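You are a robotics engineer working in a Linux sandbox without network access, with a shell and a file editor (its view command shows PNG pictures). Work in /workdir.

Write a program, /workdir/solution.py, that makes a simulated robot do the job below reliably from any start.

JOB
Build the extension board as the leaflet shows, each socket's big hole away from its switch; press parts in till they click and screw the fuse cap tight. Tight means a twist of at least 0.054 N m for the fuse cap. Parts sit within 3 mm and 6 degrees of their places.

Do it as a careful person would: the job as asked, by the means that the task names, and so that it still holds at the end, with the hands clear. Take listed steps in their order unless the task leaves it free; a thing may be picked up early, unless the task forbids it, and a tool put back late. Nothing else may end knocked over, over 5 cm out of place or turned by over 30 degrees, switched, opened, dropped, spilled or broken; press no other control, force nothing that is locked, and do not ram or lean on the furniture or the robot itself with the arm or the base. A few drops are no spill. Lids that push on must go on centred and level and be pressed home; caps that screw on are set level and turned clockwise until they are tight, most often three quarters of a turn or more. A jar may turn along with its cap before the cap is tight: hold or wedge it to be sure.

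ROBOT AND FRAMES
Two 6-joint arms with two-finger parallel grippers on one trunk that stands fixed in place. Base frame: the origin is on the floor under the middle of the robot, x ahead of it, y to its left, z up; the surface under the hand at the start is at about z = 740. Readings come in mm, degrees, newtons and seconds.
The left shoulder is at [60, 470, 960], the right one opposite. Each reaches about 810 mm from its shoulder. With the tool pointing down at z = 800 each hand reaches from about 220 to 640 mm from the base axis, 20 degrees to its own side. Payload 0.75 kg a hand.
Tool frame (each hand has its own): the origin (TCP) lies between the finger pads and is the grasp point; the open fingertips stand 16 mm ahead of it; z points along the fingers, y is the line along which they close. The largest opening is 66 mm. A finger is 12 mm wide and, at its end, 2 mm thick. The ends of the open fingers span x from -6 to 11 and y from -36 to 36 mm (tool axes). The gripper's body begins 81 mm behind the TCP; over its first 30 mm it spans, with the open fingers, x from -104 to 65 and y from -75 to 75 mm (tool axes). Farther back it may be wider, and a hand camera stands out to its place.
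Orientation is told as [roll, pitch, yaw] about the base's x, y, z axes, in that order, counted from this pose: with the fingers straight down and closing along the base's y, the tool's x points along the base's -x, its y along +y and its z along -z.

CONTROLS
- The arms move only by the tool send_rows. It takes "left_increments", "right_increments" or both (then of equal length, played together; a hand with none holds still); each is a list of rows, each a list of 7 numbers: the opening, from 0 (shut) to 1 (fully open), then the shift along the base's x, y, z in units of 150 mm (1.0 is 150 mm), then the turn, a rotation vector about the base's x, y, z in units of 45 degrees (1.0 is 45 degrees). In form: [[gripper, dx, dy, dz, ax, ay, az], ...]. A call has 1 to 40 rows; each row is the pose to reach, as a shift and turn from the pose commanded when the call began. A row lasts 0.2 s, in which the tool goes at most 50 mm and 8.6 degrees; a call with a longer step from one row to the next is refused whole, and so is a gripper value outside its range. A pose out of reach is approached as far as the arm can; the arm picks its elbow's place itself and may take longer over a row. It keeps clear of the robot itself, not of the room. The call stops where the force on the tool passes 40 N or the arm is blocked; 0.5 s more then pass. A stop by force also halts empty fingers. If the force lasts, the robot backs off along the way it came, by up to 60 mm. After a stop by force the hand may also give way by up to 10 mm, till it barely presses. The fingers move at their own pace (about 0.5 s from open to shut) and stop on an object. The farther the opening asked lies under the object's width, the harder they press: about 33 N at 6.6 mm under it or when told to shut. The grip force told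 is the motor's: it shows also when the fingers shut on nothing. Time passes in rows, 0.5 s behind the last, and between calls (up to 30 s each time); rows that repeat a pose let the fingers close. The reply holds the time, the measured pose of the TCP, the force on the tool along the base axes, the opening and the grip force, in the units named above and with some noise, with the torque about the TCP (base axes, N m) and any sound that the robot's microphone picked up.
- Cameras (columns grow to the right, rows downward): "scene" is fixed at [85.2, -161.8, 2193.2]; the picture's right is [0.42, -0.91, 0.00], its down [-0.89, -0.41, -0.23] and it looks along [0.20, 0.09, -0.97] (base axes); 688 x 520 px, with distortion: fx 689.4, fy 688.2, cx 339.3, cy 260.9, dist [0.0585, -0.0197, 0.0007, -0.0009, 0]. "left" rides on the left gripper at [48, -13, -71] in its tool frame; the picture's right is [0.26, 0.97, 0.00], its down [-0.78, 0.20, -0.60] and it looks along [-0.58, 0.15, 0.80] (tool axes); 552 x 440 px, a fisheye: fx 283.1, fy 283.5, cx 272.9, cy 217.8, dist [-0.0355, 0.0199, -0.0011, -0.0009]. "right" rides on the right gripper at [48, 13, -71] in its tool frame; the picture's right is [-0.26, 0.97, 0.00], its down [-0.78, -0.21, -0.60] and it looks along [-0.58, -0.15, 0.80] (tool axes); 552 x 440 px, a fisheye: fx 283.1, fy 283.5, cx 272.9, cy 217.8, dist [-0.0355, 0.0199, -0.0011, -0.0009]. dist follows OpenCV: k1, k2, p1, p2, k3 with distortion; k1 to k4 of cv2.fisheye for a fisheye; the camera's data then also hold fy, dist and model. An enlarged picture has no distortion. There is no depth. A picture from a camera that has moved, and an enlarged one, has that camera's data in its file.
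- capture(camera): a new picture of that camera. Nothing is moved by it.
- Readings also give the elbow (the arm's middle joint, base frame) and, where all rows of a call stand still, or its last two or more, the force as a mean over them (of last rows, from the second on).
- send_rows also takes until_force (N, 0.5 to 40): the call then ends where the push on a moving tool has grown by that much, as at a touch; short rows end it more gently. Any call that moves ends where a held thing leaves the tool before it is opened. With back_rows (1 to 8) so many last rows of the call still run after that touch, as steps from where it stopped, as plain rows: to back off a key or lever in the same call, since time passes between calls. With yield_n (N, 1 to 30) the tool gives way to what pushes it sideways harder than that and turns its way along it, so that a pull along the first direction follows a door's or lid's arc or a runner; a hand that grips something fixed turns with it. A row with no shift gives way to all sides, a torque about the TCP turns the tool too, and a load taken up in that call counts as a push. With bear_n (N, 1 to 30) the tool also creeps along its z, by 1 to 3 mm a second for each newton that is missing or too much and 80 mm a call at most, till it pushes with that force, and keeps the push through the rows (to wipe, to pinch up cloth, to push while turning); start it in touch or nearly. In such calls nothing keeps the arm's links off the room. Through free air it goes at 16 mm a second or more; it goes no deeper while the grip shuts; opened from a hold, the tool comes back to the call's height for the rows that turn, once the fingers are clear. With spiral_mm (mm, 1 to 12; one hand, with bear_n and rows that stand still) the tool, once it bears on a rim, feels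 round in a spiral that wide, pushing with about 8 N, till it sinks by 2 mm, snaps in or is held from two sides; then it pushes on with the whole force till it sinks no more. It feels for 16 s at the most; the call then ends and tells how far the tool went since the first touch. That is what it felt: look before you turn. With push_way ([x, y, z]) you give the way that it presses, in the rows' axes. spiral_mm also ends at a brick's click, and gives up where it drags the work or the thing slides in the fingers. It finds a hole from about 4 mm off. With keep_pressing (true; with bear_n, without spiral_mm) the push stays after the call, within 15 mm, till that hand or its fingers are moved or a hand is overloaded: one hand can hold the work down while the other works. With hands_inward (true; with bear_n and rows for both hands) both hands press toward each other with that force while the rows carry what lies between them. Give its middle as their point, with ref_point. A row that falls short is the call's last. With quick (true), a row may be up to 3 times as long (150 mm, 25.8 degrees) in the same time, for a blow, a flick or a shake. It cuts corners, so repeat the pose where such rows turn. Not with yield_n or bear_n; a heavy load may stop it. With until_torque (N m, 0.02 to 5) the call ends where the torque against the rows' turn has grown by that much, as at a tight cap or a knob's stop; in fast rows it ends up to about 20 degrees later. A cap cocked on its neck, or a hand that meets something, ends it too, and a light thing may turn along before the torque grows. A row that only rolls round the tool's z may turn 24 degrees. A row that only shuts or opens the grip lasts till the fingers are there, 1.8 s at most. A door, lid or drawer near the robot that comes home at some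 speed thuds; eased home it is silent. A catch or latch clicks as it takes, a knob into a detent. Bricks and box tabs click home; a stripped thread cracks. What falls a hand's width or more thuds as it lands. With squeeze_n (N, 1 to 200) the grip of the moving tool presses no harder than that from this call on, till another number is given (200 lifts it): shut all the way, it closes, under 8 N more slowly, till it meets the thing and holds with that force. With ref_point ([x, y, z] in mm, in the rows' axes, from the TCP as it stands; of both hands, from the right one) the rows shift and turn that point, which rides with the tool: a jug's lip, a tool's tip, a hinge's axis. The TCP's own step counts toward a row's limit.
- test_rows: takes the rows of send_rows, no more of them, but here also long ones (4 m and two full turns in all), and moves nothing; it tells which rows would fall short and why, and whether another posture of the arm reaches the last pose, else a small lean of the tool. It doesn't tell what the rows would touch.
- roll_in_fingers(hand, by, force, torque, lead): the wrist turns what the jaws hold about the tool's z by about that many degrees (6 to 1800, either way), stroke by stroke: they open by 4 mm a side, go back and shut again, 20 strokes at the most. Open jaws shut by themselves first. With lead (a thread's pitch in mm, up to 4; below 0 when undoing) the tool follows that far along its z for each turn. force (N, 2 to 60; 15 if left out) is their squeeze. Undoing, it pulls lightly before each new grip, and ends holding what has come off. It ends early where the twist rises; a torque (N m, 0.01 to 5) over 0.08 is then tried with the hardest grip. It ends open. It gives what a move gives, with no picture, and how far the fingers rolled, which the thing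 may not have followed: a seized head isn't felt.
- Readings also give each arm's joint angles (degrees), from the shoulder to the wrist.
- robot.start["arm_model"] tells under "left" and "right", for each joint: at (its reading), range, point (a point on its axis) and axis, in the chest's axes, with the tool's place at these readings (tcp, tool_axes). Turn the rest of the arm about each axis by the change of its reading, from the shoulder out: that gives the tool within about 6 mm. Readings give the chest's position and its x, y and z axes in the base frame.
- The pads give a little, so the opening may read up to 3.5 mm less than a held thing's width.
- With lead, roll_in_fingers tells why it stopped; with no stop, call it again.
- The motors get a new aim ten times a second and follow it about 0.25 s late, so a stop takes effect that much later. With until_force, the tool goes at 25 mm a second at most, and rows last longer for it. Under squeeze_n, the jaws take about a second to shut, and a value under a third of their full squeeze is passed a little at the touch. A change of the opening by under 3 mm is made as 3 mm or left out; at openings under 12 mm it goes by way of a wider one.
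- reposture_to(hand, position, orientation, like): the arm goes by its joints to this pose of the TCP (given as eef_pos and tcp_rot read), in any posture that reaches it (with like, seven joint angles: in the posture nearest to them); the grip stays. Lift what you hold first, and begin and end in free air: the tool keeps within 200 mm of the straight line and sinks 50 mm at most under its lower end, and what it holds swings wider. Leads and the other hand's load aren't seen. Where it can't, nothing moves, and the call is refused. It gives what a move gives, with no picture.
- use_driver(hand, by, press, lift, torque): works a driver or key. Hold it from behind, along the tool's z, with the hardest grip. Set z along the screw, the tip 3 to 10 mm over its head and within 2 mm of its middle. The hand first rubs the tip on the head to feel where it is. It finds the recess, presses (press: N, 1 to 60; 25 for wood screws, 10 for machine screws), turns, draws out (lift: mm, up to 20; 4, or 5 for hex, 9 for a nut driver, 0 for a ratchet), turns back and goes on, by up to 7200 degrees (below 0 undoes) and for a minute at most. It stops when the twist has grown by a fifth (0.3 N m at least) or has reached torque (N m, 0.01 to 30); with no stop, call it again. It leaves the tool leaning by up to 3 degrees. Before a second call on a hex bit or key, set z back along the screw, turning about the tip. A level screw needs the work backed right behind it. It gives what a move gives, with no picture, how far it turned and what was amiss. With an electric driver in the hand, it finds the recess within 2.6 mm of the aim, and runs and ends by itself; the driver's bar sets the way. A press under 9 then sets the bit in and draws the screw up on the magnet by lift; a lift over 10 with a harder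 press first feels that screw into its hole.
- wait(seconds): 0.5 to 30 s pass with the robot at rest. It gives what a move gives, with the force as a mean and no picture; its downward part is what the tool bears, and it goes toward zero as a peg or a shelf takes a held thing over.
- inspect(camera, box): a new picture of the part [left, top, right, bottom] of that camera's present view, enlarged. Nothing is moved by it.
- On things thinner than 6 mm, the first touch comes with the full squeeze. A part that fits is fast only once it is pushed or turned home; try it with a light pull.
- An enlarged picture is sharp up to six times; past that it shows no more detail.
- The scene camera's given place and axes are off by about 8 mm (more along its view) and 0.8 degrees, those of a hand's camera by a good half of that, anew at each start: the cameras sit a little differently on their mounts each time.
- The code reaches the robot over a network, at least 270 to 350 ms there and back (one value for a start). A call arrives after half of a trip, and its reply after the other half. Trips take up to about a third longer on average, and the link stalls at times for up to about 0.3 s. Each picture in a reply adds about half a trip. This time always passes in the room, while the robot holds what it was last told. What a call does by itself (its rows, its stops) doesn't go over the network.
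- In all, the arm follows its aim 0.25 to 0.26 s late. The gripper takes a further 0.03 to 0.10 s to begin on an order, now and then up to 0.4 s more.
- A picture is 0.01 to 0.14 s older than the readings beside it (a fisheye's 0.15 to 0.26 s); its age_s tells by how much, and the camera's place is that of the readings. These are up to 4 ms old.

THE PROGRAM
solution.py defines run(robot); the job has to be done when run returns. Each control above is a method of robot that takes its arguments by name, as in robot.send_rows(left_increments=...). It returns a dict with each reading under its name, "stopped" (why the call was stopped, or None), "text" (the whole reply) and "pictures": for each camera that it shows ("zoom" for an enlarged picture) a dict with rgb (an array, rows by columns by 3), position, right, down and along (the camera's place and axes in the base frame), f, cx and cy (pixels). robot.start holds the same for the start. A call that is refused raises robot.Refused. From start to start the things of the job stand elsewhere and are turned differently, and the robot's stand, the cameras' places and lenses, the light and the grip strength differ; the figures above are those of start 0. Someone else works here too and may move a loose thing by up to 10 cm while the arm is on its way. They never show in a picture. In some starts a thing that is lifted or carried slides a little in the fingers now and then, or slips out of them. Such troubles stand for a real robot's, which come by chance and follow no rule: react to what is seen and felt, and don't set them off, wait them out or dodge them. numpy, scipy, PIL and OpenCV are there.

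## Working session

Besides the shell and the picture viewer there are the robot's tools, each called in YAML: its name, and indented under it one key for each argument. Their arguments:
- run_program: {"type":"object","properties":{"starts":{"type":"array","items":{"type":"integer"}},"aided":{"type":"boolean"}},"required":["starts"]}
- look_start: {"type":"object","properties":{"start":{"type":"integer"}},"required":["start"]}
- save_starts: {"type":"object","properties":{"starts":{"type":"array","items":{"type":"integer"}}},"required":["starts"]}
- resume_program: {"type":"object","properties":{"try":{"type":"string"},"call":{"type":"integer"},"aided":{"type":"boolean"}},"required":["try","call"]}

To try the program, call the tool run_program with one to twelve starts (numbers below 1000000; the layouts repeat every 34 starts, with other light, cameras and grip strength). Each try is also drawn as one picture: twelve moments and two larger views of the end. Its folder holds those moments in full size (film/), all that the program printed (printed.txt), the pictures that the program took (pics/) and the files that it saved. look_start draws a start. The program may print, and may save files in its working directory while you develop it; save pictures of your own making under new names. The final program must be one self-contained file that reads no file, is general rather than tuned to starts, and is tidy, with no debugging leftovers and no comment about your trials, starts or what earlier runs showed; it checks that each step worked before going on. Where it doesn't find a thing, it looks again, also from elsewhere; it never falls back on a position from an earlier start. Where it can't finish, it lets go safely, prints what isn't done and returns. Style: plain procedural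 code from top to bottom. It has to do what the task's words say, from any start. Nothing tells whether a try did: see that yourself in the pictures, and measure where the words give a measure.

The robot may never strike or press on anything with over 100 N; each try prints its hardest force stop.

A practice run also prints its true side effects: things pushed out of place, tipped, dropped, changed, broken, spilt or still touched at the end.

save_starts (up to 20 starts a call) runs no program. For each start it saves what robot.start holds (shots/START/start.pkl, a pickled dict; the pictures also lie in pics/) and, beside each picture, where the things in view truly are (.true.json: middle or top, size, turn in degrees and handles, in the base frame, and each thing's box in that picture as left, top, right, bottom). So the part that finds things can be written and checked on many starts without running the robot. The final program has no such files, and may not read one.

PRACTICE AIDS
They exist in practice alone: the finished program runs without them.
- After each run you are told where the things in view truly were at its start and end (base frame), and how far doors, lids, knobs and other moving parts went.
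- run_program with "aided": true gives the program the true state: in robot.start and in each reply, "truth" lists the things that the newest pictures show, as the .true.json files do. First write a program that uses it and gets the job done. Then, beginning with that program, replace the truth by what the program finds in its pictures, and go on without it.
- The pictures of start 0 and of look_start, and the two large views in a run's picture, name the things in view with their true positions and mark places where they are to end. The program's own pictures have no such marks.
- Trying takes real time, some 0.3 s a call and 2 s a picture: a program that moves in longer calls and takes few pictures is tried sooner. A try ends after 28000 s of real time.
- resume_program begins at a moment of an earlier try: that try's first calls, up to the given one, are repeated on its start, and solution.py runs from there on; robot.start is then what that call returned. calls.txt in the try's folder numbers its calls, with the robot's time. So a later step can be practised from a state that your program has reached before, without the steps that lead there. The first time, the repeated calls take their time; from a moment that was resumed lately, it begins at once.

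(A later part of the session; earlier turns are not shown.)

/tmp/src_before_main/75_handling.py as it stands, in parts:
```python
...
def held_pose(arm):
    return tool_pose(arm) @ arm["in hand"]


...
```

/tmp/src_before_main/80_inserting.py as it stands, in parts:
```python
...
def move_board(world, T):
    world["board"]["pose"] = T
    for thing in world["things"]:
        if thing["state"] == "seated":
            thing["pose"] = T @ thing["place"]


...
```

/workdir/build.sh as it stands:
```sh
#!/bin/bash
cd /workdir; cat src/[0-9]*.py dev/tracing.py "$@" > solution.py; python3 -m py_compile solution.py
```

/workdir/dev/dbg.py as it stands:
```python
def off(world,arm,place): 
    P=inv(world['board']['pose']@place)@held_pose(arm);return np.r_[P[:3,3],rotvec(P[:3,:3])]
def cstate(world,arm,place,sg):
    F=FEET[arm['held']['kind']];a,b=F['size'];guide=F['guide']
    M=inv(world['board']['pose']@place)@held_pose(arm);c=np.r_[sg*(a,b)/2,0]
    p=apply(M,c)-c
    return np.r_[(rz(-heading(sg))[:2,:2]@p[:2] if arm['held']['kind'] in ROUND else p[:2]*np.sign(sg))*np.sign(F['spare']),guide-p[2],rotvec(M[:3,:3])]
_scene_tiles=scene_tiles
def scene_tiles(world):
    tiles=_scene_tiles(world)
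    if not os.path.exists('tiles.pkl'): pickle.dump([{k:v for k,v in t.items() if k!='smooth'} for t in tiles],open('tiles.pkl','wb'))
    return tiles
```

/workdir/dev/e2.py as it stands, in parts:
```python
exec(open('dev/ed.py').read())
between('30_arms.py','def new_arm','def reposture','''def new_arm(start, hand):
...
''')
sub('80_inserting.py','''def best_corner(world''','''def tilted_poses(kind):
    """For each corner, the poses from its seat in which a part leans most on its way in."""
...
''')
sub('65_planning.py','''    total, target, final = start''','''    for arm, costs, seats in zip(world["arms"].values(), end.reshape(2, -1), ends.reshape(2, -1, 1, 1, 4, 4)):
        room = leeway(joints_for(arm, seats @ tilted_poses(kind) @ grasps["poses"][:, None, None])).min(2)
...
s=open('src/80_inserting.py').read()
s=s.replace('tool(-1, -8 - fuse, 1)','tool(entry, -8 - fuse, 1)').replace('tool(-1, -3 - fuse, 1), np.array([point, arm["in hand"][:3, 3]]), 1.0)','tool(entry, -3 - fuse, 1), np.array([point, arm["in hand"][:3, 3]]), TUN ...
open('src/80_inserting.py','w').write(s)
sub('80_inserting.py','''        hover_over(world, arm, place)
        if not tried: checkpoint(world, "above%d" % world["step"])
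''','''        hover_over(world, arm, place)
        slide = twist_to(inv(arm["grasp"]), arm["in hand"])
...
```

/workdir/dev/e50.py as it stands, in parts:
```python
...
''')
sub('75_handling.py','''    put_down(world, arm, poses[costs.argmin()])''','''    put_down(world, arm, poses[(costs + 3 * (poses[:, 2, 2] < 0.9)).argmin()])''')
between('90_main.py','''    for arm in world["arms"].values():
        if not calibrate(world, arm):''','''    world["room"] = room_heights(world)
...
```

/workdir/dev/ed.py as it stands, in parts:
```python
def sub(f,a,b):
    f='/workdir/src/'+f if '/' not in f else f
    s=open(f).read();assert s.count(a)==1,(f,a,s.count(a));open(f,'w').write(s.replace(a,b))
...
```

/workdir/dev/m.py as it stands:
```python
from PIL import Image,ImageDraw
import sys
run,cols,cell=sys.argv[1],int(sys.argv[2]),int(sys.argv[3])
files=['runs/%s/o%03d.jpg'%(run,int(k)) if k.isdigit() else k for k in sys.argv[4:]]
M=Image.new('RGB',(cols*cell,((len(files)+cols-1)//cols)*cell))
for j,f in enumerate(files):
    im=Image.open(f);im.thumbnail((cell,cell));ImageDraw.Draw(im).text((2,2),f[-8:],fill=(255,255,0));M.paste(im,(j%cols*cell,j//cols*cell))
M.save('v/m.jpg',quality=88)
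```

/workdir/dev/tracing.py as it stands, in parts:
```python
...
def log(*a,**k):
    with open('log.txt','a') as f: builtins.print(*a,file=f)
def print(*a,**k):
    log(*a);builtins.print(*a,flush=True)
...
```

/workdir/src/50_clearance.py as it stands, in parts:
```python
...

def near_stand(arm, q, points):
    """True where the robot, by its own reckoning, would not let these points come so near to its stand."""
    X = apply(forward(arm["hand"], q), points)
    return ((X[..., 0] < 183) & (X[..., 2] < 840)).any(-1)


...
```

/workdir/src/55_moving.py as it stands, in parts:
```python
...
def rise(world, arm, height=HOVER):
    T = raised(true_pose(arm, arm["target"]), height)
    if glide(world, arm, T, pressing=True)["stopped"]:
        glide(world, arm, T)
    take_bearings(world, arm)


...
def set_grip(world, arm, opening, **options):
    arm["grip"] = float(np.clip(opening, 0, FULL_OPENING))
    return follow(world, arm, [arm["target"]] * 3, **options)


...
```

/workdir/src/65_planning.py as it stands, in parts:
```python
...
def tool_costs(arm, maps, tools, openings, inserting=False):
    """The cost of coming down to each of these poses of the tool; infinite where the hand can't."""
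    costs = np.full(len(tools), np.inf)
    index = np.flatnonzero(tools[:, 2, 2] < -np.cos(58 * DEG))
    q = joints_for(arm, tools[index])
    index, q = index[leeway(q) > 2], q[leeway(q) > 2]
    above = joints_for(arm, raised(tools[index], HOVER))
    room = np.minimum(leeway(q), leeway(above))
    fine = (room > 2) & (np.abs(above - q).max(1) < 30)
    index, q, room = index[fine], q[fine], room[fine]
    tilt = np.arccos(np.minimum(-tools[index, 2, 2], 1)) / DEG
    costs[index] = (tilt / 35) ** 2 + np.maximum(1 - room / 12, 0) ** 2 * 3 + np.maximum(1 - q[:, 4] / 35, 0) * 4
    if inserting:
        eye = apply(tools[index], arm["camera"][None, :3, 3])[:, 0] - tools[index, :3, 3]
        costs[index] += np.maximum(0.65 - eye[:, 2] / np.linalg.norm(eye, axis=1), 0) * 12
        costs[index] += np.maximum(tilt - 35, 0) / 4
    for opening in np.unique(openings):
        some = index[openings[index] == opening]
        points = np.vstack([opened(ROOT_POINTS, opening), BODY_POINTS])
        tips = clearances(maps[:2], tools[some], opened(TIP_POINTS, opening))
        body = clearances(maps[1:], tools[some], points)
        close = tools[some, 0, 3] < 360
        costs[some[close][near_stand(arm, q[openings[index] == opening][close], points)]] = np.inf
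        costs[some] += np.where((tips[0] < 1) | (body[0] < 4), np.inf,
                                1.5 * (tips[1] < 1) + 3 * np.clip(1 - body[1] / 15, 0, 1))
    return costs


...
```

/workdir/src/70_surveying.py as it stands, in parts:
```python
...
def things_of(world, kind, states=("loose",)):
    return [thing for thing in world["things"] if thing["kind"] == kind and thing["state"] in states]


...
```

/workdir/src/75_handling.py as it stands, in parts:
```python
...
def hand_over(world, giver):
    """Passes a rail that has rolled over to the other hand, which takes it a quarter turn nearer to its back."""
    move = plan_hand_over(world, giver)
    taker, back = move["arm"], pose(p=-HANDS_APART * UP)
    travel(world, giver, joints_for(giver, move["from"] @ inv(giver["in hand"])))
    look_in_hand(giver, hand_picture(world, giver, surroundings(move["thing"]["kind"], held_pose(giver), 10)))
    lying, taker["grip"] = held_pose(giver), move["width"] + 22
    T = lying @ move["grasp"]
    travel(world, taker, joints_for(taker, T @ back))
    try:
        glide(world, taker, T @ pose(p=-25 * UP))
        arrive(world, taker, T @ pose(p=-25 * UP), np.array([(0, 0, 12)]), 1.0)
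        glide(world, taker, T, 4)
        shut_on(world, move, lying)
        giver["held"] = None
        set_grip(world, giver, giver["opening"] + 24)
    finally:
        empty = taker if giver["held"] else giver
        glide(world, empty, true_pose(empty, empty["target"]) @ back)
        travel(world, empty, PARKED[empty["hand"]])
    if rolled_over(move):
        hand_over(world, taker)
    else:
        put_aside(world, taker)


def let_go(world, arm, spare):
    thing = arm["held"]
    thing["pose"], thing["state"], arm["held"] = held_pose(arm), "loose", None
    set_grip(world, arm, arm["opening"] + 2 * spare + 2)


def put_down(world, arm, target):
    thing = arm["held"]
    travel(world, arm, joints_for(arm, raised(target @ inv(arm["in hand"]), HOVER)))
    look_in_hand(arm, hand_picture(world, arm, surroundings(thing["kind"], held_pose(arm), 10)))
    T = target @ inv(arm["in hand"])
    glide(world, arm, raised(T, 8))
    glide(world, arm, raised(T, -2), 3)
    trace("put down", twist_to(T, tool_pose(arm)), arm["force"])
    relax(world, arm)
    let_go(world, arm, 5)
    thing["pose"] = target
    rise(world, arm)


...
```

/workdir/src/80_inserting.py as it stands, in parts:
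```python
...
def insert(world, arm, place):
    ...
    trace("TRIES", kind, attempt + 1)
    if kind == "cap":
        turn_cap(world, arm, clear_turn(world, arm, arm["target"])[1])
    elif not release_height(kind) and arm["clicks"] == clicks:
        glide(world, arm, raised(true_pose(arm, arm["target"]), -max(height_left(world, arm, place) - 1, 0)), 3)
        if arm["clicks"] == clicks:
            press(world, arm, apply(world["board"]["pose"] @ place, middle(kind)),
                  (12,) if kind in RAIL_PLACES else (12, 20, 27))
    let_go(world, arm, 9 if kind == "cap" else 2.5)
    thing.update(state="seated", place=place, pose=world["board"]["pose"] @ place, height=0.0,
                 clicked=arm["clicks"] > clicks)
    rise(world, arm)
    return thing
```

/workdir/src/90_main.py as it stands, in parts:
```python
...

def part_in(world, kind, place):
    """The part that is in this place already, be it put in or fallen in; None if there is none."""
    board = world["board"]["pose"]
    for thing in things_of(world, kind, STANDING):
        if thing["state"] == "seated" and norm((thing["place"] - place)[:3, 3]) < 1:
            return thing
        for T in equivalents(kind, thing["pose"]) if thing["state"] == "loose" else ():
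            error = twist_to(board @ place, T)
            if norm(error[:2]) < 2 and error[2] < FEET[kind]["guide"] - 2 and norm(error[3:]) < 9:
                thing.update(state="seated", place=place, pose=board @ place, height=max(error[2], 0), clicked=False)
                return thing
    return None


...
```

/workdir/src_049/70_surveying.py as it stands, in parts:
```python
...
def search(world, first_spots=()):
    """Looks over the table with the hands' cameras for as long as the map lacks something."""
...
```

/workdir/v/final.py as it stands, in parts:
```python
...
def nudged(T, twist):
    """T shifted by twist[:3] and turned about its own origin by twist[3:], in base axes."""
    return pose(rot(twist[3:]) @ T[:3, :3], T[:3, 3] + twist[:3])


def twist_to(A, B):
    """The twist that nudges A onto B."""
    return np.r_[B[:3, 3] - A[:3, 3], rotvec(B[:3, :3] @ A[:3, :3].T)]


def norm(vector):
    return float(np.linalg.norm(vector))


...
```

```bash
cd /workdir && cat > /tmp/e.py <<'EOF'
exec(open('dev/ed.py').read())
sub('75_handling.py','''def let_go(world, arm, spare):
    thing = arm["held"]
    thing["pose"], thing["state"], arm["held"] = held_pose(arm), "loose", None
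    set_grip(world, arm, arm["opening"] + 2 * spare + 2)
''','''def let_go(world, arm, spare):
    arm["held"] = None
    set_grip(world, arm, arm["opening"] + 2 * spare + 2)
''')
sub('75_handling.py','''    let_go(world, arm, 5)
    thing["pose"] = target
''','''    thing.update(state="loose", pose=target)
    let_go(world, arm, 5)
''')
sub('75_handling.py','''        giver["held"] = None
        set_grip(world, giver, giver["opening"] + 24)
''','''        let_go(world, giver, 11)
''')
sub('80_inserting.py','''    let_go(world, arm, 9 if kind == "cap" else 2.5)
    thing.update(state="seated", place=place, pose=world["board"]["pose"] @ place, height=0.0,
                 clicked=arm["clicks"] > clicks)
    rise(world, arm)
''','''    thing.update(state="seated", place=place, pose=world["board"]["pose"] @ place, height=0.0,
                 clicked=arm["clicks"] > clicks)
    let_go(world, arm, 9 if kind == "cap" else 2.5)
    thing["clicked"] = arm["clicks"] > clicks
    rise(world, arm)
''')
sub('90_main.py','''def part_in(world, kind, place):
    """The part that is in this place already, be it put in or fallen in; None if there is none."""
    board = world["board"]["pose"]
''','''def follow_cover(world, place):
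    """Only in its place can a cover lie as low as that on the board. It then shows where the board has got to."""
    for cover in things_of(world, "cover"):
        error = twist_to(world["board"]["pose"] @ place, cover["pose"])
        if norm(error[:2]) < 40 and abs(error[2]) < 6.5 and abs(error[5]) < 30:
            move_board(world, nudged(world["board"]["pose"], error * (1, 1, 0, 0, 0, 1)))


def part_in(world, kind, place):
    """The part that is in this place already, be it put in or fallen in; None if there is none."""
    if kind == "cover":
        follow_cover(world, place)
    board = world["board"]["pose"]
''')
sub('50_clearance.py','''def near_stand(arm, q, points):''','''def near_stand(arm, q, points, margin=0):''')
sub('50_clearance.py','''((X[..., 0] < 183) & (X[..., 2] < 840))''','''((X[..., 0] < 183 + margin) & (X[..., 2] < 840 + margin))''')
sub('65_planning.py','''        costs[some[close][near_stand(arm, q[openings[index] == opening][close], points)]] = np.inf
''','''        for margin, cost in ((7, 2), (0, np.inf)):
            costs[some[close][near_stand(arm, q[openings[index] == opening][close], points, margin)]] += cost
''')
EOF
python3 /tmp/e.py; cat dev/r_res.py; ls runs/071_start68/ck_*16* runs/071_start68/ck_done15.pkl
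```

```text
def run(robot):
    d,ck,p,calls,step=RESUME
    world=restore(robot,'/workdir/runs/%s/ck_%s.pkl'%(d,ck))
    P=pickle.load(open('/workdir/runs/%s/p%03d.pkl'%(d,p),'rb'))
    world['things']=P['things'];world['board']=next(t for t in P['things'] if t['kind']=='shell')
    for h,a in world['arms'].items(): a.update(P['arms'][h])
    world['robot'].calls=calls
    take_readings(world,robot.start)
    for a in world['arms'].values():
        if a['held']:
            t=a['held'];t['pose'],t['state'],a['held']=held_pose(a),'dropped',None
        a.update(aim=a['joints'],target=a['joints'],way=np.zeros(6),unsure=True)
    PREP(world)
    t0=time.time();clear_hands(world);remap(world);log('remap took',time.time()-t0)
    for number,(kind,place) in list(enumerate(STEPS))[step:LAST+1]:
        world['step']=number;trace('=====',number,kind)
        if not persist(world,fit_part,kind,place): print('not done',kind);break
        checkpoint(world,'done%d'%number)
    persist(world,withdraw)
runs/071_start68/ck_above16.pkl
runs/071_start68/ck_done15.pkl
```

```bash
cd /workdir && cat > dev/which.py <<'EOF'
RESUME=('071_start68','above16',206,833,16);LAST=18
def PREP(world): pass
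EOF
./build.sh dev/dbg.py dev/which.py dev/r_res.py
```

```text
(no output)
```

resume_program:
  try: "071_start68"
  call: 833

```text
start 68: the program ran to its end; ended at 2323 s after 220 calls; force stops 1, the hardest at 40 N; side effects: none; picture: runs/072_start68/film.png
truly, at the start (base frame, mm): board shell middle [438.0, 25.0, 757.0], turned -91.0 degrees; earth rail middle [377.0, 322.0, 748.0], turned -67.0 degrees; neutral rail middle [305.0, 364.0, 748.0], turned 87.0 degrees; live rail middle [247.0, 272.0, 748.0], turned 89.0 degrees; cartridge fuse middle [596.0, -76.0, 760.0], turned -77.0 degrees; surge guard middle [242.0, -253.0, 748.0], turned 26.0 degrees; grid frame middle [564.0, 445.0, 746.0], turned -69.0 degrees; socket module middle [594.0, 174.0, 754.0], turned 115.0 degrees; switch module middle [458.0, -195.0, 751.0], turned 3.0 degrees; socket module middle [311.0, 104.0, 754.0], turned -75.0 degrees; switch module middle [285.0, -402.0, 751.0], turned 12.0 degrees; socket module middle [333.0, 35.0, 754.0], turned 176.0 degrees; switch module middle [342.0, -306.0, 751.0], turned 134.0 degrees; socket module middle [325.0, -158.0, 754.0], turned 103.0 degrees; switch module middle [387.0, -382.0, 751.0], turned -23.0 degrees; charging module middle [303.0, -90.0, 751.0], turned -168.0 degrees
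truly, at the end (base frame, mm): board shell middle [426.0, 57.0, 757.0], turned -96.0 degrees; earth rail middle [451.0, 35.0, 754.0], turned 84.0 degrees; neutral rail middle [424.0, 37.0, 754.0], turned -96.0 degrees; live rail middle [397.0, 40.0, 754.0], turned -96.0 degrees; surge guard middle [438.0, 165.0, 754.0], turned 84.0 degrees; grid frame middle [426.0, 57.0, 775.0], turned -96.0 degrees; socket module middle [439.0, -45.0, 778.0], turned -96.0 degrees; switch module middle [402.0, 116.0, 778.0], turned -95.0 degrees; socket module middle [450.0, 59.0, 778.0], turned -96.0 degrees; switch module middle [385.0, -39.0, 778.0], turned -95.0 degrees; socket module middle [456.0, 110.0, 778.0], turned -97.0 degrees; switch module middle [397.0, 65.0, 778.0], turned -97.0 degrees; socket module middle [445.0, 7.0, 778.0], turned -96.0 degrees; switch module middle [391.0, 13.0, 778.0], turned -95.0 degrees; charging module middle [461.0, 160.0, 778.0], turned 83.0 degrees; pilot lamp middle [405.0, 146.0, 779.0], turned -5.0 degrees
Setback: the board isn't where it was.
```

```bash
cd /workdir && cut -c1-170 runs/072_start68/log.txt | grep -vE "stage|corners|above|dipped" | sed -E 's/ +/ /g' | head -80
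```

```text
[846] look cover 0.75 [-0.87 -4.71 -6.6 0.4 -0.03 -5.96] #1
remap took 26.199804544448853
[846] ===== 16 cover 
[850] board 0.92 [ 0.72 0.1 -0.17 0.46 -0.2 0.08] #2
[854] press 12 [ 0.11 -0.23 0.22 0.06 0.06 -0.06] [-4. 4.6 15.1] 
[855] ROBOT send_rows heard: snap
[855] press 20 [ 0.44 -0.36 -0.94 -0.34 -0.24 -0.14] [ 8.3 -9.8 24.1] 
CHECKPOINT done16 857
[857] ===== 17 fuse 
[857] plan fuse right True 8.1 6 16 [592.49 -61.77 744. ] [421.22 158.22 789.3 ] tilts [35, 35] 
[860] look block 0.81 [ 1.43 -0.06 -0.4 -0.1 0.52 -0.35] #3
[864] at grasp [-1.35 1.06 -1.28 -0.29 0.45 0.2 ] [-7.9 -5.2 2.5] 
[865] shut 4.9 6 [-0.86 2.21 -0.5 0.08 0.3 0.25] [-5.8 -3.2 2.5] 
[867] in hand fuse [0.22 0.86 0.85] [-1.57 -0.48 -0.68 0.27 -0.41 -0.14] #4
[869] in hand fuse [0.83 0.92 0.86] [-1.21 -0.43 -0.95 0.11 -0.18 0.11] #5
[869] board 0.84 [-0.84 0.52 -0.62 -0.32 0.17 0.1 ] #6
[871] in hand fuse [0.92 0.95 0.85] [-1.42 -0.36 -0.51 0.72 -0.65 -0.13] #7
[871] board 0.84 [ 0.28 -0.4 0.1 0.02 -0.2 -0.04] #8
[881] in hand fuse [0.94 0.93 0.85] [-1.42 -0.36 -0.51 0.72 -0.65 -0.13] #9
[881] board 0.8 [ 0.21 0.64 -0.17 0.04 0.21 0. ] #10
[881] in? 20.1 [ 3.25 2.97 20.08 0.01 -1.12 0.16] 
[884] in hand fuse [0.56 0.93 0.86] [-0.62 -0.23 -0.9 -0.04 0.21 -0.01] #11
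[884] board 0.81 [-1.14 -1.22 -1.74 -0.21 0.16 -0.15] #12
[886] in hand fuse [0.91 0.94 0.83] [-1.36 -0.3 -0.11 0.21 -1.35 -0.05] #13
[886] board 0.81 [ 0.5 1.08 1.66 -0.01 -0.13 0.23] #14
[898] in hand fuse [0.26 0.26 0.3 ] [-2.08 -1.17 -3.89 0.35 -0.57 -0.17] #15
[898] board 0.81 [ 0.6 0.29 0.06 0.06 -0.02 -0.16] #16
[898] in? 8.0 [-0.43 0.58 7.97 -0.02 -0.24 0.83] 
[898] TRIES fuse 2 
[901] board 0.84 [ 0.36 0.12 0.64 -0.04 -0.22 0.08] #17
[901] seat fuse [0.95 0.91] [array([ 0.05, 0.32, 0.28, -0.25, 0.05, 0.2 ]), array([-2.74, 1.24, 18.5 , 5.51, 11.37, 10.92])] #18
CHECKPOINT done17 901
[901] ===== 18 cap 
[901] plan cap right False 3.5 22.3 32 [ 457.27 -339.93 740. ] [245.9 21.84 740. ] tilts [0, 0] 
[903] look cap 0.82 [ 0.96 -4.55 -0.32 -0.5 -0.59 3.73] #19
[903] bore 1.01 
[905] at grasp [ 0.54 0.08 0.71 0.07 -0.06 0.02] [0.6 0. 1.4] 
[906] shut 20.9 22.3 [ 0.54 -0.03 0.31 0.08 -0.06 -0.08] [0.3 0. 5.8] 
[908] in hand cap [0.63 0.76 0.69] [-0.13 -0.26 -0.21 -0.39 -0.43 0.16] #20
[910] in hand cap [0.81 0.85 0.8 ] [-0.16 -0.06 0.06 -0.58 0.38 0.22] #21
[912] put down [ 0.76 -0.72 -0.16 -0.23 -0.17 0.07] [ 0. -2.7 9. ] 
[915] plan cap left True 0.0 22.3 32 [245.9 21.84 740. ] [421.15 159.32 798.24] tilts [0, 0] 
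[918] look cap 0.81 [ 0.98 -0.96 -0.31 0.03 0.92 1.68] #22
[918] bore 1.02 
[920] at grasp [-0.68 -0.24 1.09 -0.38 -0.21 0.1 ] [ 0.4 -1. 2.3] 
[921] shut 20.7 22.3 [-1.31 1.01 0.24 -0.05 -0.06 0.1 ] [-1.4 4. 3.9] 
[923] in hand cap [0.3 0.83 0.79] [-0.84 -0.34 -0.04 0.62 0.97 -0.07] #23
[925] in hand cap [0.8 0.73 0.69] [-0.84 -0.34 -0.04 0.62 0.97 -0.07] #24
[925] board 0.81 [-0.58 -0.14 -0.13 0.05 -0.08 0.19] #25
[927] in hand cap [0.74 0.69 0.62] [-0.84 -0.34 -0.04 0.62 0.97 -0.07] #26
[927] board 0.85 [-0.18 0.12 -0.04 0.13 -0.01 0. ] #27
[937] in hand cap [0.23 0.61 0.59] [-1.85 -1.07 -1.02 0.3 0.01 0.37] #28
[937] board 0.86 [-0.12 0.11 -0.12 0.01 -0.02 -0.01] #29
[937] in? 6.9 [-0.73 -0.45 6.75 0.12 -0.87 -0.25] 
[940] in hand cap [0.48 0.43 0.45] [-1.85 -1.07 -1.02 0.3 0.01 0.37] #30
[940] board 0.28 [-8.7 -1.25 0.49 0.06 -0.03 0.31] #31
Setback: the board isn't where it was.
[942] in hand cap [0.33 0.4 0.44] [ 0. -0.55 -3.83 -0.59 12.46 0.52] #32
[944] put down [ 1.22 -0.35 4.35 -0.18 0.05 0.3 ] [-3.5 4.2 20.1] 
[956] board anew 0.9118901851177216 [-5.21 25.11 -5.35 0.01 0.43 0.68] 
[958] look cap 1.0 [ 1.26 0.45 -0.39 0. -0.01 3.84] #33
[958] bore 1.0 
[958] plan cap left True 0.0 22.3 32 [357.2 220.34 739.61] [412.64 184.08 797.5 ] tilts [0, 0] 
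[960] look cap 0.8 [ 0.33 -0.19 0.56 0.1 -0.33 0.39] #34
[960] bore 1.01 
[962] at grasp [-0.1 -0.33 0.5 -0.08 -0.05 -0.08] [ 0.7 -1. 1.4] 
[963] shut 20.7 22.3 [-0.38 -0.51 0.36 -0.23 0.13 -0.18] [0. 1.7 5.8] 
[965] in hand cap [0.64 0.72 0.65] [-0.04 -0.44 -0.21 -0.18 -0.51 0.08] #35
[967] in hand cap [0.74 0.74 0.65] [-0.04 -0.27 -0.36 0.05 -0.44 0. ] #36
[967] board 0.83 [-0.87 1.73 0.37 0.03 -0.2 0.11] #37
[969] in hand cap [0.72 0.69 0.63] [-0.04 -0.27 -0.36 0.05 -0.44 0. ] #38
[969] board 0.84 [ 0.02 -0.09 0.05 -0.1 0.03 0.03] #39
[980] in hand cap [0.24 0.69 0.55] [-1.33 -0.92 -0.6 1.03 1.36 0.03] #40
[980] board 0.87 [-0.26 0.11 0.16 0.11 -0.04 -0.04] #41
[980] in? 6.5 [-0.85 -0.66 6.22 -1.35 1.46 0.23] 
[983] in hand cap [0.62 0.79 0.73] [-2.36 -0.44 -0.14 0.66 0.1 -0.16] #42
[983] board 0.86 [-2.49 -0.13 -0.01 -0.09 -0.04 0.67] #43
[985] in hand cap [0.79 0.71 0.67] [-2.36 -0.44 -0.14 0.66 0.1 -0.16] #44
[985] board 0.89 [-0.11 -0.07 0.16 -0. -0.11 0.09] #45
[996] in hand cap [0.54 0.63 0.62] [-2.26 -0.63 -0.67 0.79 1.37 -0.03] #46
```

```bash
cd /workdir && cat > /tmp/c.py <<'EOF'
import re,glob
for d in sorted(glob.glob('runs/06[45]_*')+glob.glob('runs/07[12]_*')):
    t=open(d+'/log.txt').read()
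    if '===== 18' not in t: continue
    t=t.split('===== 18')[1];out=[]
    for l in t.split('\n'):
        m=re.search(r'in\? (\S+) \[(.*)\]',l)
        if m:
            v=[float(x) for x in m.group(2).split()];out.append('in%s(%.1f,%.1f)'%(m.group(1),v[0],v[1]))
        elif 'Setback' in l: out.append('SB:'+l[13:32])
        elif 'TRIES' in l: out.append('OK')
        elif 'seat cap' in l:
            m=re.search(r'array\(\[(.*?)\]',l);out.append('h%.1f'%float(m.group(1).split(',')[2]) if m else 'h?')
    print(d[5:],' '.join(out))
EOF
python3 /tmp/c.py
```

```text
064_start35 in4.7(-0.6,0.4) OK h4.0 h1.7 h0.6 h-0.3 h-0.2
064_start36 in4.3(0.7,-0.1) OK h4.2 h1.8 h0.6 h0.0 h-0.1
064_start37 in5.2(0.0,0.1) OK h4.7 h2.2 h1.0 h0.1 h-0.0
064_start38 in7.5(-0.8,0.6) in6.7(-0.2,0.2) in5.5(-0.6,-0.6) OK h4.1 h2.5 h0.6 h-0.2 h-0.0
064_start39 in6.2(-1.4,-0.3) OK h4.5 h2.6 h1.0 h-0.2 h-0.0
064_start42 in11.2(2.1,-0.8) SB:cap has slid in the in6.3(-2.5,-0.5) OK h3.2 h1.3 h-0.3 h-0.4 h-0.3
064_start97 in5.0(0.5,-0.3) OK h4.2 h2.3 h0.5 h-0.1 h0.2
064_start98 in5.3(1.8,0.1) OK h4.0 h2.2 h0.5 h-0.1 h-0.1
065_start43 in6.3(-0.0,-0.3) OK h4.0 h1.6 h0.5 h0.1 h0.1
065_start44 in4.8(-0.9,0.4) OK h4.9 h2.8 h1.0 h0.2 h0.2
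065_start45 in5.1(0.7,-0.1) OK h4.5 h2.4 h0.8 h0.4 h-0.0
065_start46 in6.3(-1.4,-0.3) OK h4.2 h2.2 h0.9 h0.2 h0.1
065_start47 in5.1(0.6,1.0) OK h4.7 h2.4 h0.9 h-0.2 h-0.2
065_start49 SB:ap is to be found. in4.8(-1.0,0.4) OK h4.9 h2.6 h1.2 h0.0 h-0.1
065_start51 in6.1(-1.0,0.9) OK h-0.2 SB:cap isn't at its pl SB:cap isn't where it  SB:fingers haven't shu SB:cap has slipped out SB:fingers haven't shu SB:fingers haven't shu SB:fingers haven't shu SB:fingers haven't shu
065_start52 in6.8(-1.2,-0.4) in5.0(0.9,0.0) OK h4.3 h2.2 h0.8 h-0.3 h-0.0
065_start53 in5.2(0.4,0.3) OK h4.6 h2.2 h0.6 h0.1 h-0.2
065_start54 in5.7(-1.6,0.2) OK h4.2 h2.3 h0.7 h-0.1 h-0.0
065_start55 in4.9(0.1,0.2) OK h4.5 h2.3 h1.0 h0.0 h0.3
071_start56 in5.9(-1.3,-0.4) OK h4.9 h3.1 h1.0 h-0.2 h-0.2
071_start58 in8.1(-4.1,-2.2) in8.0(-2.3,-3.9) in7.8(-2.3,-2.7) in7.7(-2.3,-3.6) in5.7(-0.1,0.8) OK h3.1 h1.1 h-0.1 h-0.3 h-0.2
071_start59 in4.9(0.2,-0.1) OK h4.3 h2.1 h0.7 h-0.2 h-0.3
071_start60 in5.1(-0.0,-0.3) OK h4.3 h2.3 h0.8 h-0.2 h-0.2
071_start62 in4.9(2.5,-0.3) OK h4.6 h2.4 h0.8 h0.2 h0.0
071_start65 in8.0(-0.5,3.4) in4.7(0.6,0.2) OK h4.4 h2.4 h1.0 h0.0 h-0.0
071_start66 in8.4(-1.1,0.1) SB:cap has slid in the in5.8(-0.5,-0.2) OK h4.3 h2.3 h0.5 h-0.3 h-0.5
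071_start69 in4.7(1.3,0.5) OK h4.5 h2.4 h0.8 h-0.2 h-0.3
071_start70 in8.3(0.3,-0.1) in3.4(1.8,-0.1) OK h4.2 h2.1 h0.7 h-0.0 h-0.4
071_start71 in5.4(-0.3,-0.1) OK h4.1 h2.4 h0.9 h0.4 h-0.3
071_start72 in8.0(-0.7,-0.1) SB:cap has slid in the in4.9(1.8,0.8) OK h4.3 h2.5 h1.0 h-0.1 h-0.1
072_start68 in6.9(-0.7,-0.5) SB:board isn't where i in6.5(-0.8,-0.7) in6.1(-0.6,0.1) OK h4.4 h2.2 h0.9 h0.1 h0.2
```

```bash
cd /workdir && sed -n '/^\[927\] board/,/^\[940\] in hand/p' runs/072_start68/log.txt | sed -E 's/ +/ /g' | cut -c1-150; python3 dev/m.py 072_start68 3 520 26 28 30 40 42 46
```

```text
[927] board 0.85 [-0.18 0.12 -0.04 0.13 -0.01 0. ] #27
[928] above [-1. 0.] [ -0.6 -0.43 -15.92 -0.06 -9.85 -0.13] 
[930] dipped [ 0.57 -0.63 2.71 -0.02 -10.08 -0.11] [ 0.5 -0.8 0.6] 
[931] stage [ 0.49 -0.49 3.44 -0.14 -10.2 0.35] [-6.5 6.9 3.8] 
[932] stage [-0.66 -0.06 3.3 -0.3 -5.24 0.44] [-6.2 6.9 3.9] 
[933] stage [-1.41 0.03 2.94 -0.47 -0.22 0.35] [-6.2 9.1 5.3] 
[934] stage [-1.52 0.28 2.9 -0.18 0.1 0.17] [ 2. -0.7 4.7] 
[937] in hand cap [0.23 0.61 0.59] [-1.85 -1.07 -1.02 0.3 0.01 0.37] #28
[937] board 0.86 [-0.12 0.11 -0.12 0.01 -0.02 -0.01] #29
[937] in? 6.9 [-0.73 -0.45 6.75 0.12 -0.87 -0.25] 
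[940] in hand cap [0.48 0.43 0.45] [-1.85 -1.07 -1.02 0.3 0.01 0.37] #30
```

View /workdir/v/m.jpg

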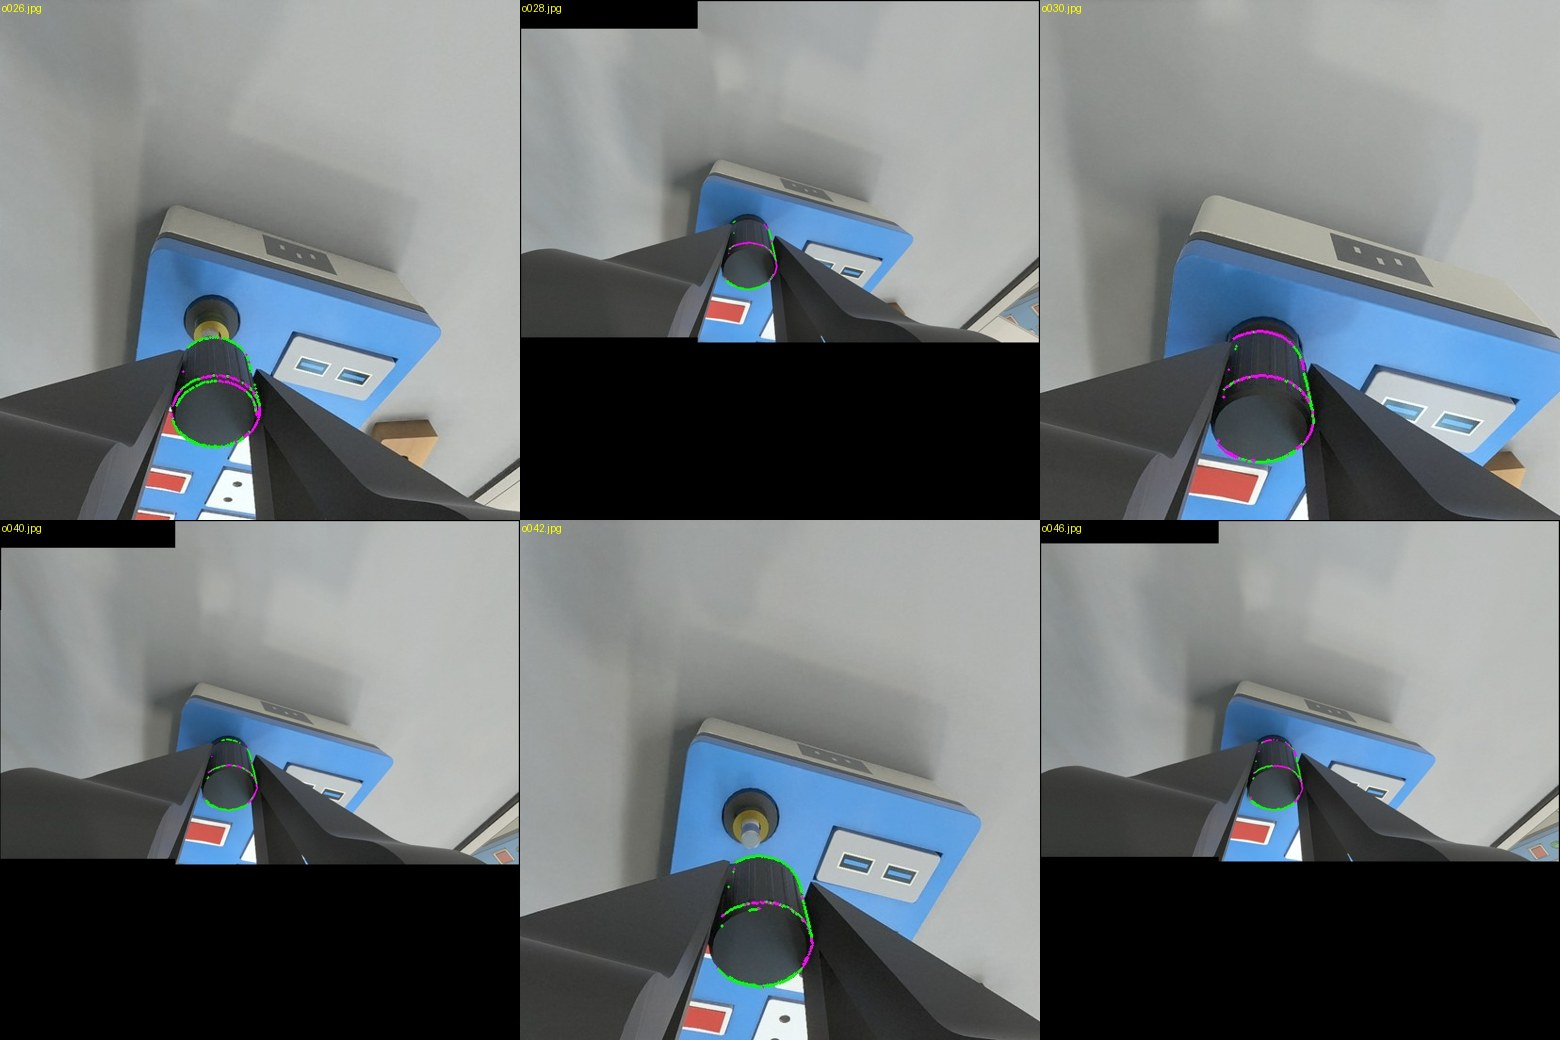

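```bash
cd /workdir && cat > /tmp/c.py <<'EOF'
import re,glob
def nums(s): return [float(x) for x in re.findall(r'-?\d+\.?\d*',s)]
for d in sorted(glob.glob('runs/06[1-5]_*')+glob.glob('runs/07[12]_*')):
    try: t=open(d+'/log.txt').read()
    except: continue
    if '===== 18' not in t: continue
    t=t.split('===== 18')[1];L=t.split('\n');st=None
    for i,l in enumerate(L):
        if '] stage' in l: st=nums(l.split('stage')[1])
        if '] dipped' in l: dp=nums(l.split('dipped')[1])
        if 'in hand cap' in l: ih0=ih if 'ih' in dir() else None; ih=nums(l.split('cap')[1])
        m=re.search(r'in\? (\S+) \[(.*)\]',l)
        if m:
            v=nums(m.group(2));ok='TRIES' in L[i+1]
            nxt=''
            if not ok:
                a=nums(L[i+1].split('cap')[1]) if 'in hand cap' in L[i+1] else None
                b=nums(L[i+2].split('board')[1]) if '] board' in L[i+2] else None
                nxt=' next hand %s board %s %s'%(a and [round(x,1) for x in (a[3],a[5],a[7])],b and [round(x,1) for x in b[:3]],L[i+3][:30] if 'Setb' in L[i+3] else '')
            if not ok or float(m.group(1))>5.6 or st[2]<2.6:
              print(d[5:],'dip %.1f last %.1f (%.1f,%.1f) F%.0f'%(dp[2],st[2],st[0],st[1],st[8]),'| seen %s (%.1f,%.1f)'%(m.group(1),v[0],v[1]),'hand',[round(x,1) for x in (ih0[3],ih0[5],ih0[7])],'>',[round(x,1) for x in (ih[3],ih[5],ih[7])],'OK' if ok else nxt)
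EOF
python3 /tmp/c.py
```

```text
061_start6 dip 1.4 last 1.8 (0.2,-1.2) F0 | seen 6.0 (-0.1,1.5) hand [-1.1, 0.9, 5.0] > [-1.1, 0.9, 5.0] OK
062_start40 dip 1.6 last 2.1 (-0.1,-0.2) F-3 | seen 6.1 (-0.8,-0.4) hand [-0.4, -0.2, 1.0] > [-0.3, -0.4, 1.4] OK
062_start50 dip 1.4 last 2.2 (-0.2,-0.2) F-1 | seen 8.3 (-1.1,0.3) hand [-1.8, 1.6, 6.3] > [-1.2, -0.1, 3.1]  next hand [-1.4, 1.7, 9.3] board [0.8, -0.0, 0.0] 
062_start50 dip 1.8 last 3.8 (1.1,0.3) F2 | seen 2.7 (4.0,0.4) hand [-1.4, 1.7, 9.3] > [-4.8, 4.0, 11.8]  next hand [-1.2, 1.4, 15.4] board [0.9, -3.9, 0.8] Setback: the cap has slid in t
062_start61 dip 1.1 last 1.7 (-0.3,-0.1) F0 | seen 6.5 (-0.3,0.6) hand [-0.1, -0.5, 0.5] > [0.4, -0.9, -0.2]  next hand [-0.5, -0.0, 0.1] board [0.8, 0.2, -0.3] 
062_start67 dip 2.5 last 2.0 (-1.6,-0.8) F2 | seen 5.8 (0.5,0.2) hand [-0.5, 0.0, 0.1] > [0.9, -0.1, 0.7] OK
064_start38 dip 2.1 last 0.7 (-0.3,-1.1) F1 | seen 7.5 (-0.8,0.6) hand [-0.7, -0.1, -0.5] > [0.8, -0.3, -11.0]  next hand [2.4, 1.5, -0.2] board [0.8, 0.1, -0.1] 
064_start38 dip 1.3 last 1.3 (-0.1,0.0) F4 | seen 6.7 (-0.2,0.2) hand [-3.9, -0.1, -22.7] > [2.3, 1.3, -0.8]  next hand [-1.7, -0.7, -18.6] board [0.8, 0.0, -0.3] 
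064_start39 dip 1.6 last 3.5 (0.8,0.8) F2 | seen 6.2 (-1.4,-0.3) hand [-0.5, 0.2, 4.5] > [1.9, -0.7, 11.3] OK
064_start42 dip 1.7 last 0.6 (1.3,1.2) F4 | seen 11.2 (2.1,-0.8) hand [-0.5, -0.1, 0.9] > [-0.8, 0.7, 12.6]  next hand [-0.6, 0.5, 13.2] board [0.9, 0.1, -0.4] Setback: the cap has slid in t
064_start42 dip 2.2 last 1.8 (-2.5,-1.1) F2 | seen 6.3 (-2.5,-0.5) hand [-0.5, -0.3, 0.6] > [-2.0, 1.2, 8.5] OK
064_start98 dip 2.2 last 2.5 (-2.0,1.0) F0 | seen 5.3 (1.8,0.1) hand [-0.6, 0.0, -0.3] > [0.9, 0.4, 0.1] OK
065_start43 dip 2.5 last 3.0 (0.9,-0.7) F0 | seen 6.3 (-0.0,-0.3) hand [-0.1, 0.9, 5.3] > [1.4, -0.4, 7.0] OK
065_start46 dip 2.1 last 3.1 (0.3,1.4) F0 | seen 6.3 (-1.4,-0.3) hand [-0.5, 0.5, 5.1] > [2.2, -0.5, 12.3] OK
065_start51 dip 1.6 last 2.5 (0.8,-0.7) F-1 | seen 6.1 (-1.0,0.9) hand [-0.7, 1.0, 5.3] > [-0.7, 1.0, 5.3] OK
065_start52 dip 2.7 last 2.9 (0.5,0.8) F1 | seen 6.8 (-1.2,-0.4) hand [-0.5, 0.6, 4.4] > [1.5, -0.2, 11.7]  next hand [0.1, -0.3, 5.1] board [0.9, -0.2, 0.1] 
065_start52 dip 1.8 last 2.2 (-0.3,-0.7) F-2 | seen 5.0 (0.9,0.0) hand [0.1, -0.3, 5.1] > [-1.2, 0.4, 4.9] OK
065_start54 dip 1.3 last 4.0 (-1.5,1.2) F1 | seen 5.7 (-1.6,0.2) hand [-0.7, 1.8, 5.5] > [2.4, 0.4, 13.9] OK
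071_start56 dip 1.2 last 1.9 (-1.0,0.5) F6 | seen 5.9 (-1.3,-0.4) hand [0.6, 0.2, 0.2] > [2.8, 1.2, 0.6] OK
071_start58 dip 1.2 last -0.0 (1.9,2.6) F1 | seen 8.1 (-4.1,-2.2) hand [-0.4, -0.2, 0.3] > [-0.4, -0.2, 0.3]  next hand [-0.4, -0.2, 0.3] board [0.8, 0.1, -0.2] 
071_start58 dip 0.7 last 0.5 (1.3,2.7) F2 | seen 8.0 (-2.3,-3.9) hand [-0.4, -0.2, 0.3] > [-0.4, -0.2, 0.3]  next hand [-0.5, -0.2, -0.4] board [0.8, -0.2, -0.1] 
071_start58 dip 0.3 last 0.1 (-0.1,-2.3) F5 | seen 7.8 (-2.3,-2.7) hand [-0.5, -0.2, -0.4] > [-0.5, -0.2, -0.4]  next hand [-0.5, -0.2, -0.4] board [0.8, 0.3, -0.2] 
071_start58 dip 1.0 last 0.1 (-1.5,-1.9) F3 | seen 7.7 (-2.3,-3.6) hand [-0.5, -0.2, -0.4] > [-0.5, -0.2, -0.4]  next hand [-0.5, -0.2, -0.4] board [0.8, 0.1, -0.7] 
071_start58 dip 1.5 last 2.5 (2.5,0.7) F2 | seen 5.7 (-0.1,0.8) hand [-0.5, -0.2, -0.4] > [-1.1, -0.7, 0.6] OK
071_start65 dip 0.8 last 0.0 (0.2,-3.3) F5 | seen 8.0 (-0.5,3.4) hand [0.3, -0.1, 2.5] > [0.3, -0.1, 2.5]  next hand [0.3, -0.1, 2.5] board [0.8, 0.0, 0.0] 
071_start66 dip 1.2 last 3.1 (0.8,-0.1) F-4 | seen 8.4 (-1.1,0.1) hand [-1.1, 1.9, 6.2] > [0.6, 0.2, 21.2]  next hand [0.6, 0.2, 21.2] board [0.9, -3.9, 0.9] Setback: the cap has slid in t
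071_start66 dip 2.8 last 2.6 (-1.0,-0.8) F6 | seen 5.8 (-0.5,-0.2) hand [-0.2, -0.2, -0.3] > [-0.2, -0.2, -0.3] OK
071_start70 dip 1.7 last 2.3 (0.1,0.3) F-0 | seen 8.3 (0.3,-0.1) hand [-0.0, 2.3, 5.6] > [0.0, 0.5, 0.1]  next hand [-0.6, 2.3, 4.5] board [0.8, -0.1, 0.1] 
071_start72 dip 2.1 last 3.2 (0.7,-0.0) F-2 | seen 8.0 (-0.7,-0.1) hand [-0.4, 1.6, 5.3] > [1.2, 0.1, 20.0]  next hand [1.2, 0.1, 20.0] board [0.9, -4.1, -0.1] Setback: the cap has slid in t
072_start68 dip 2.7 last 2.9 (-1.5,0.3) F5 | seen 6.9 (-0.7,-0.5) hand [-0.8, -0.0, 1.0] > [-1.9, -1.0, 0.0]  next hand [-1.9, -1.0, 0.0] board [0.3, -8.7, -1.2] Setback: the board isn't where
072_start68 dip 2.6 last 2.0 (-2.3,0.0) F7 | seen 6.5 (-0.8,-0.7) hand [-0.0, -0.4, -0.4] > [-1.3, -0.6, 1.4]  next hand [-2.4, -0.1, 0.1] board [0.9, -2.5, -0.1] 
072_start68 dip 1.6 last 2.8 (0.4,1.0) F-1 | seen 6.1 (-0.6,0.1) hand [-2.4, -0.1, 0.1] > [-2.3, -0.7, 1.4] OK
```

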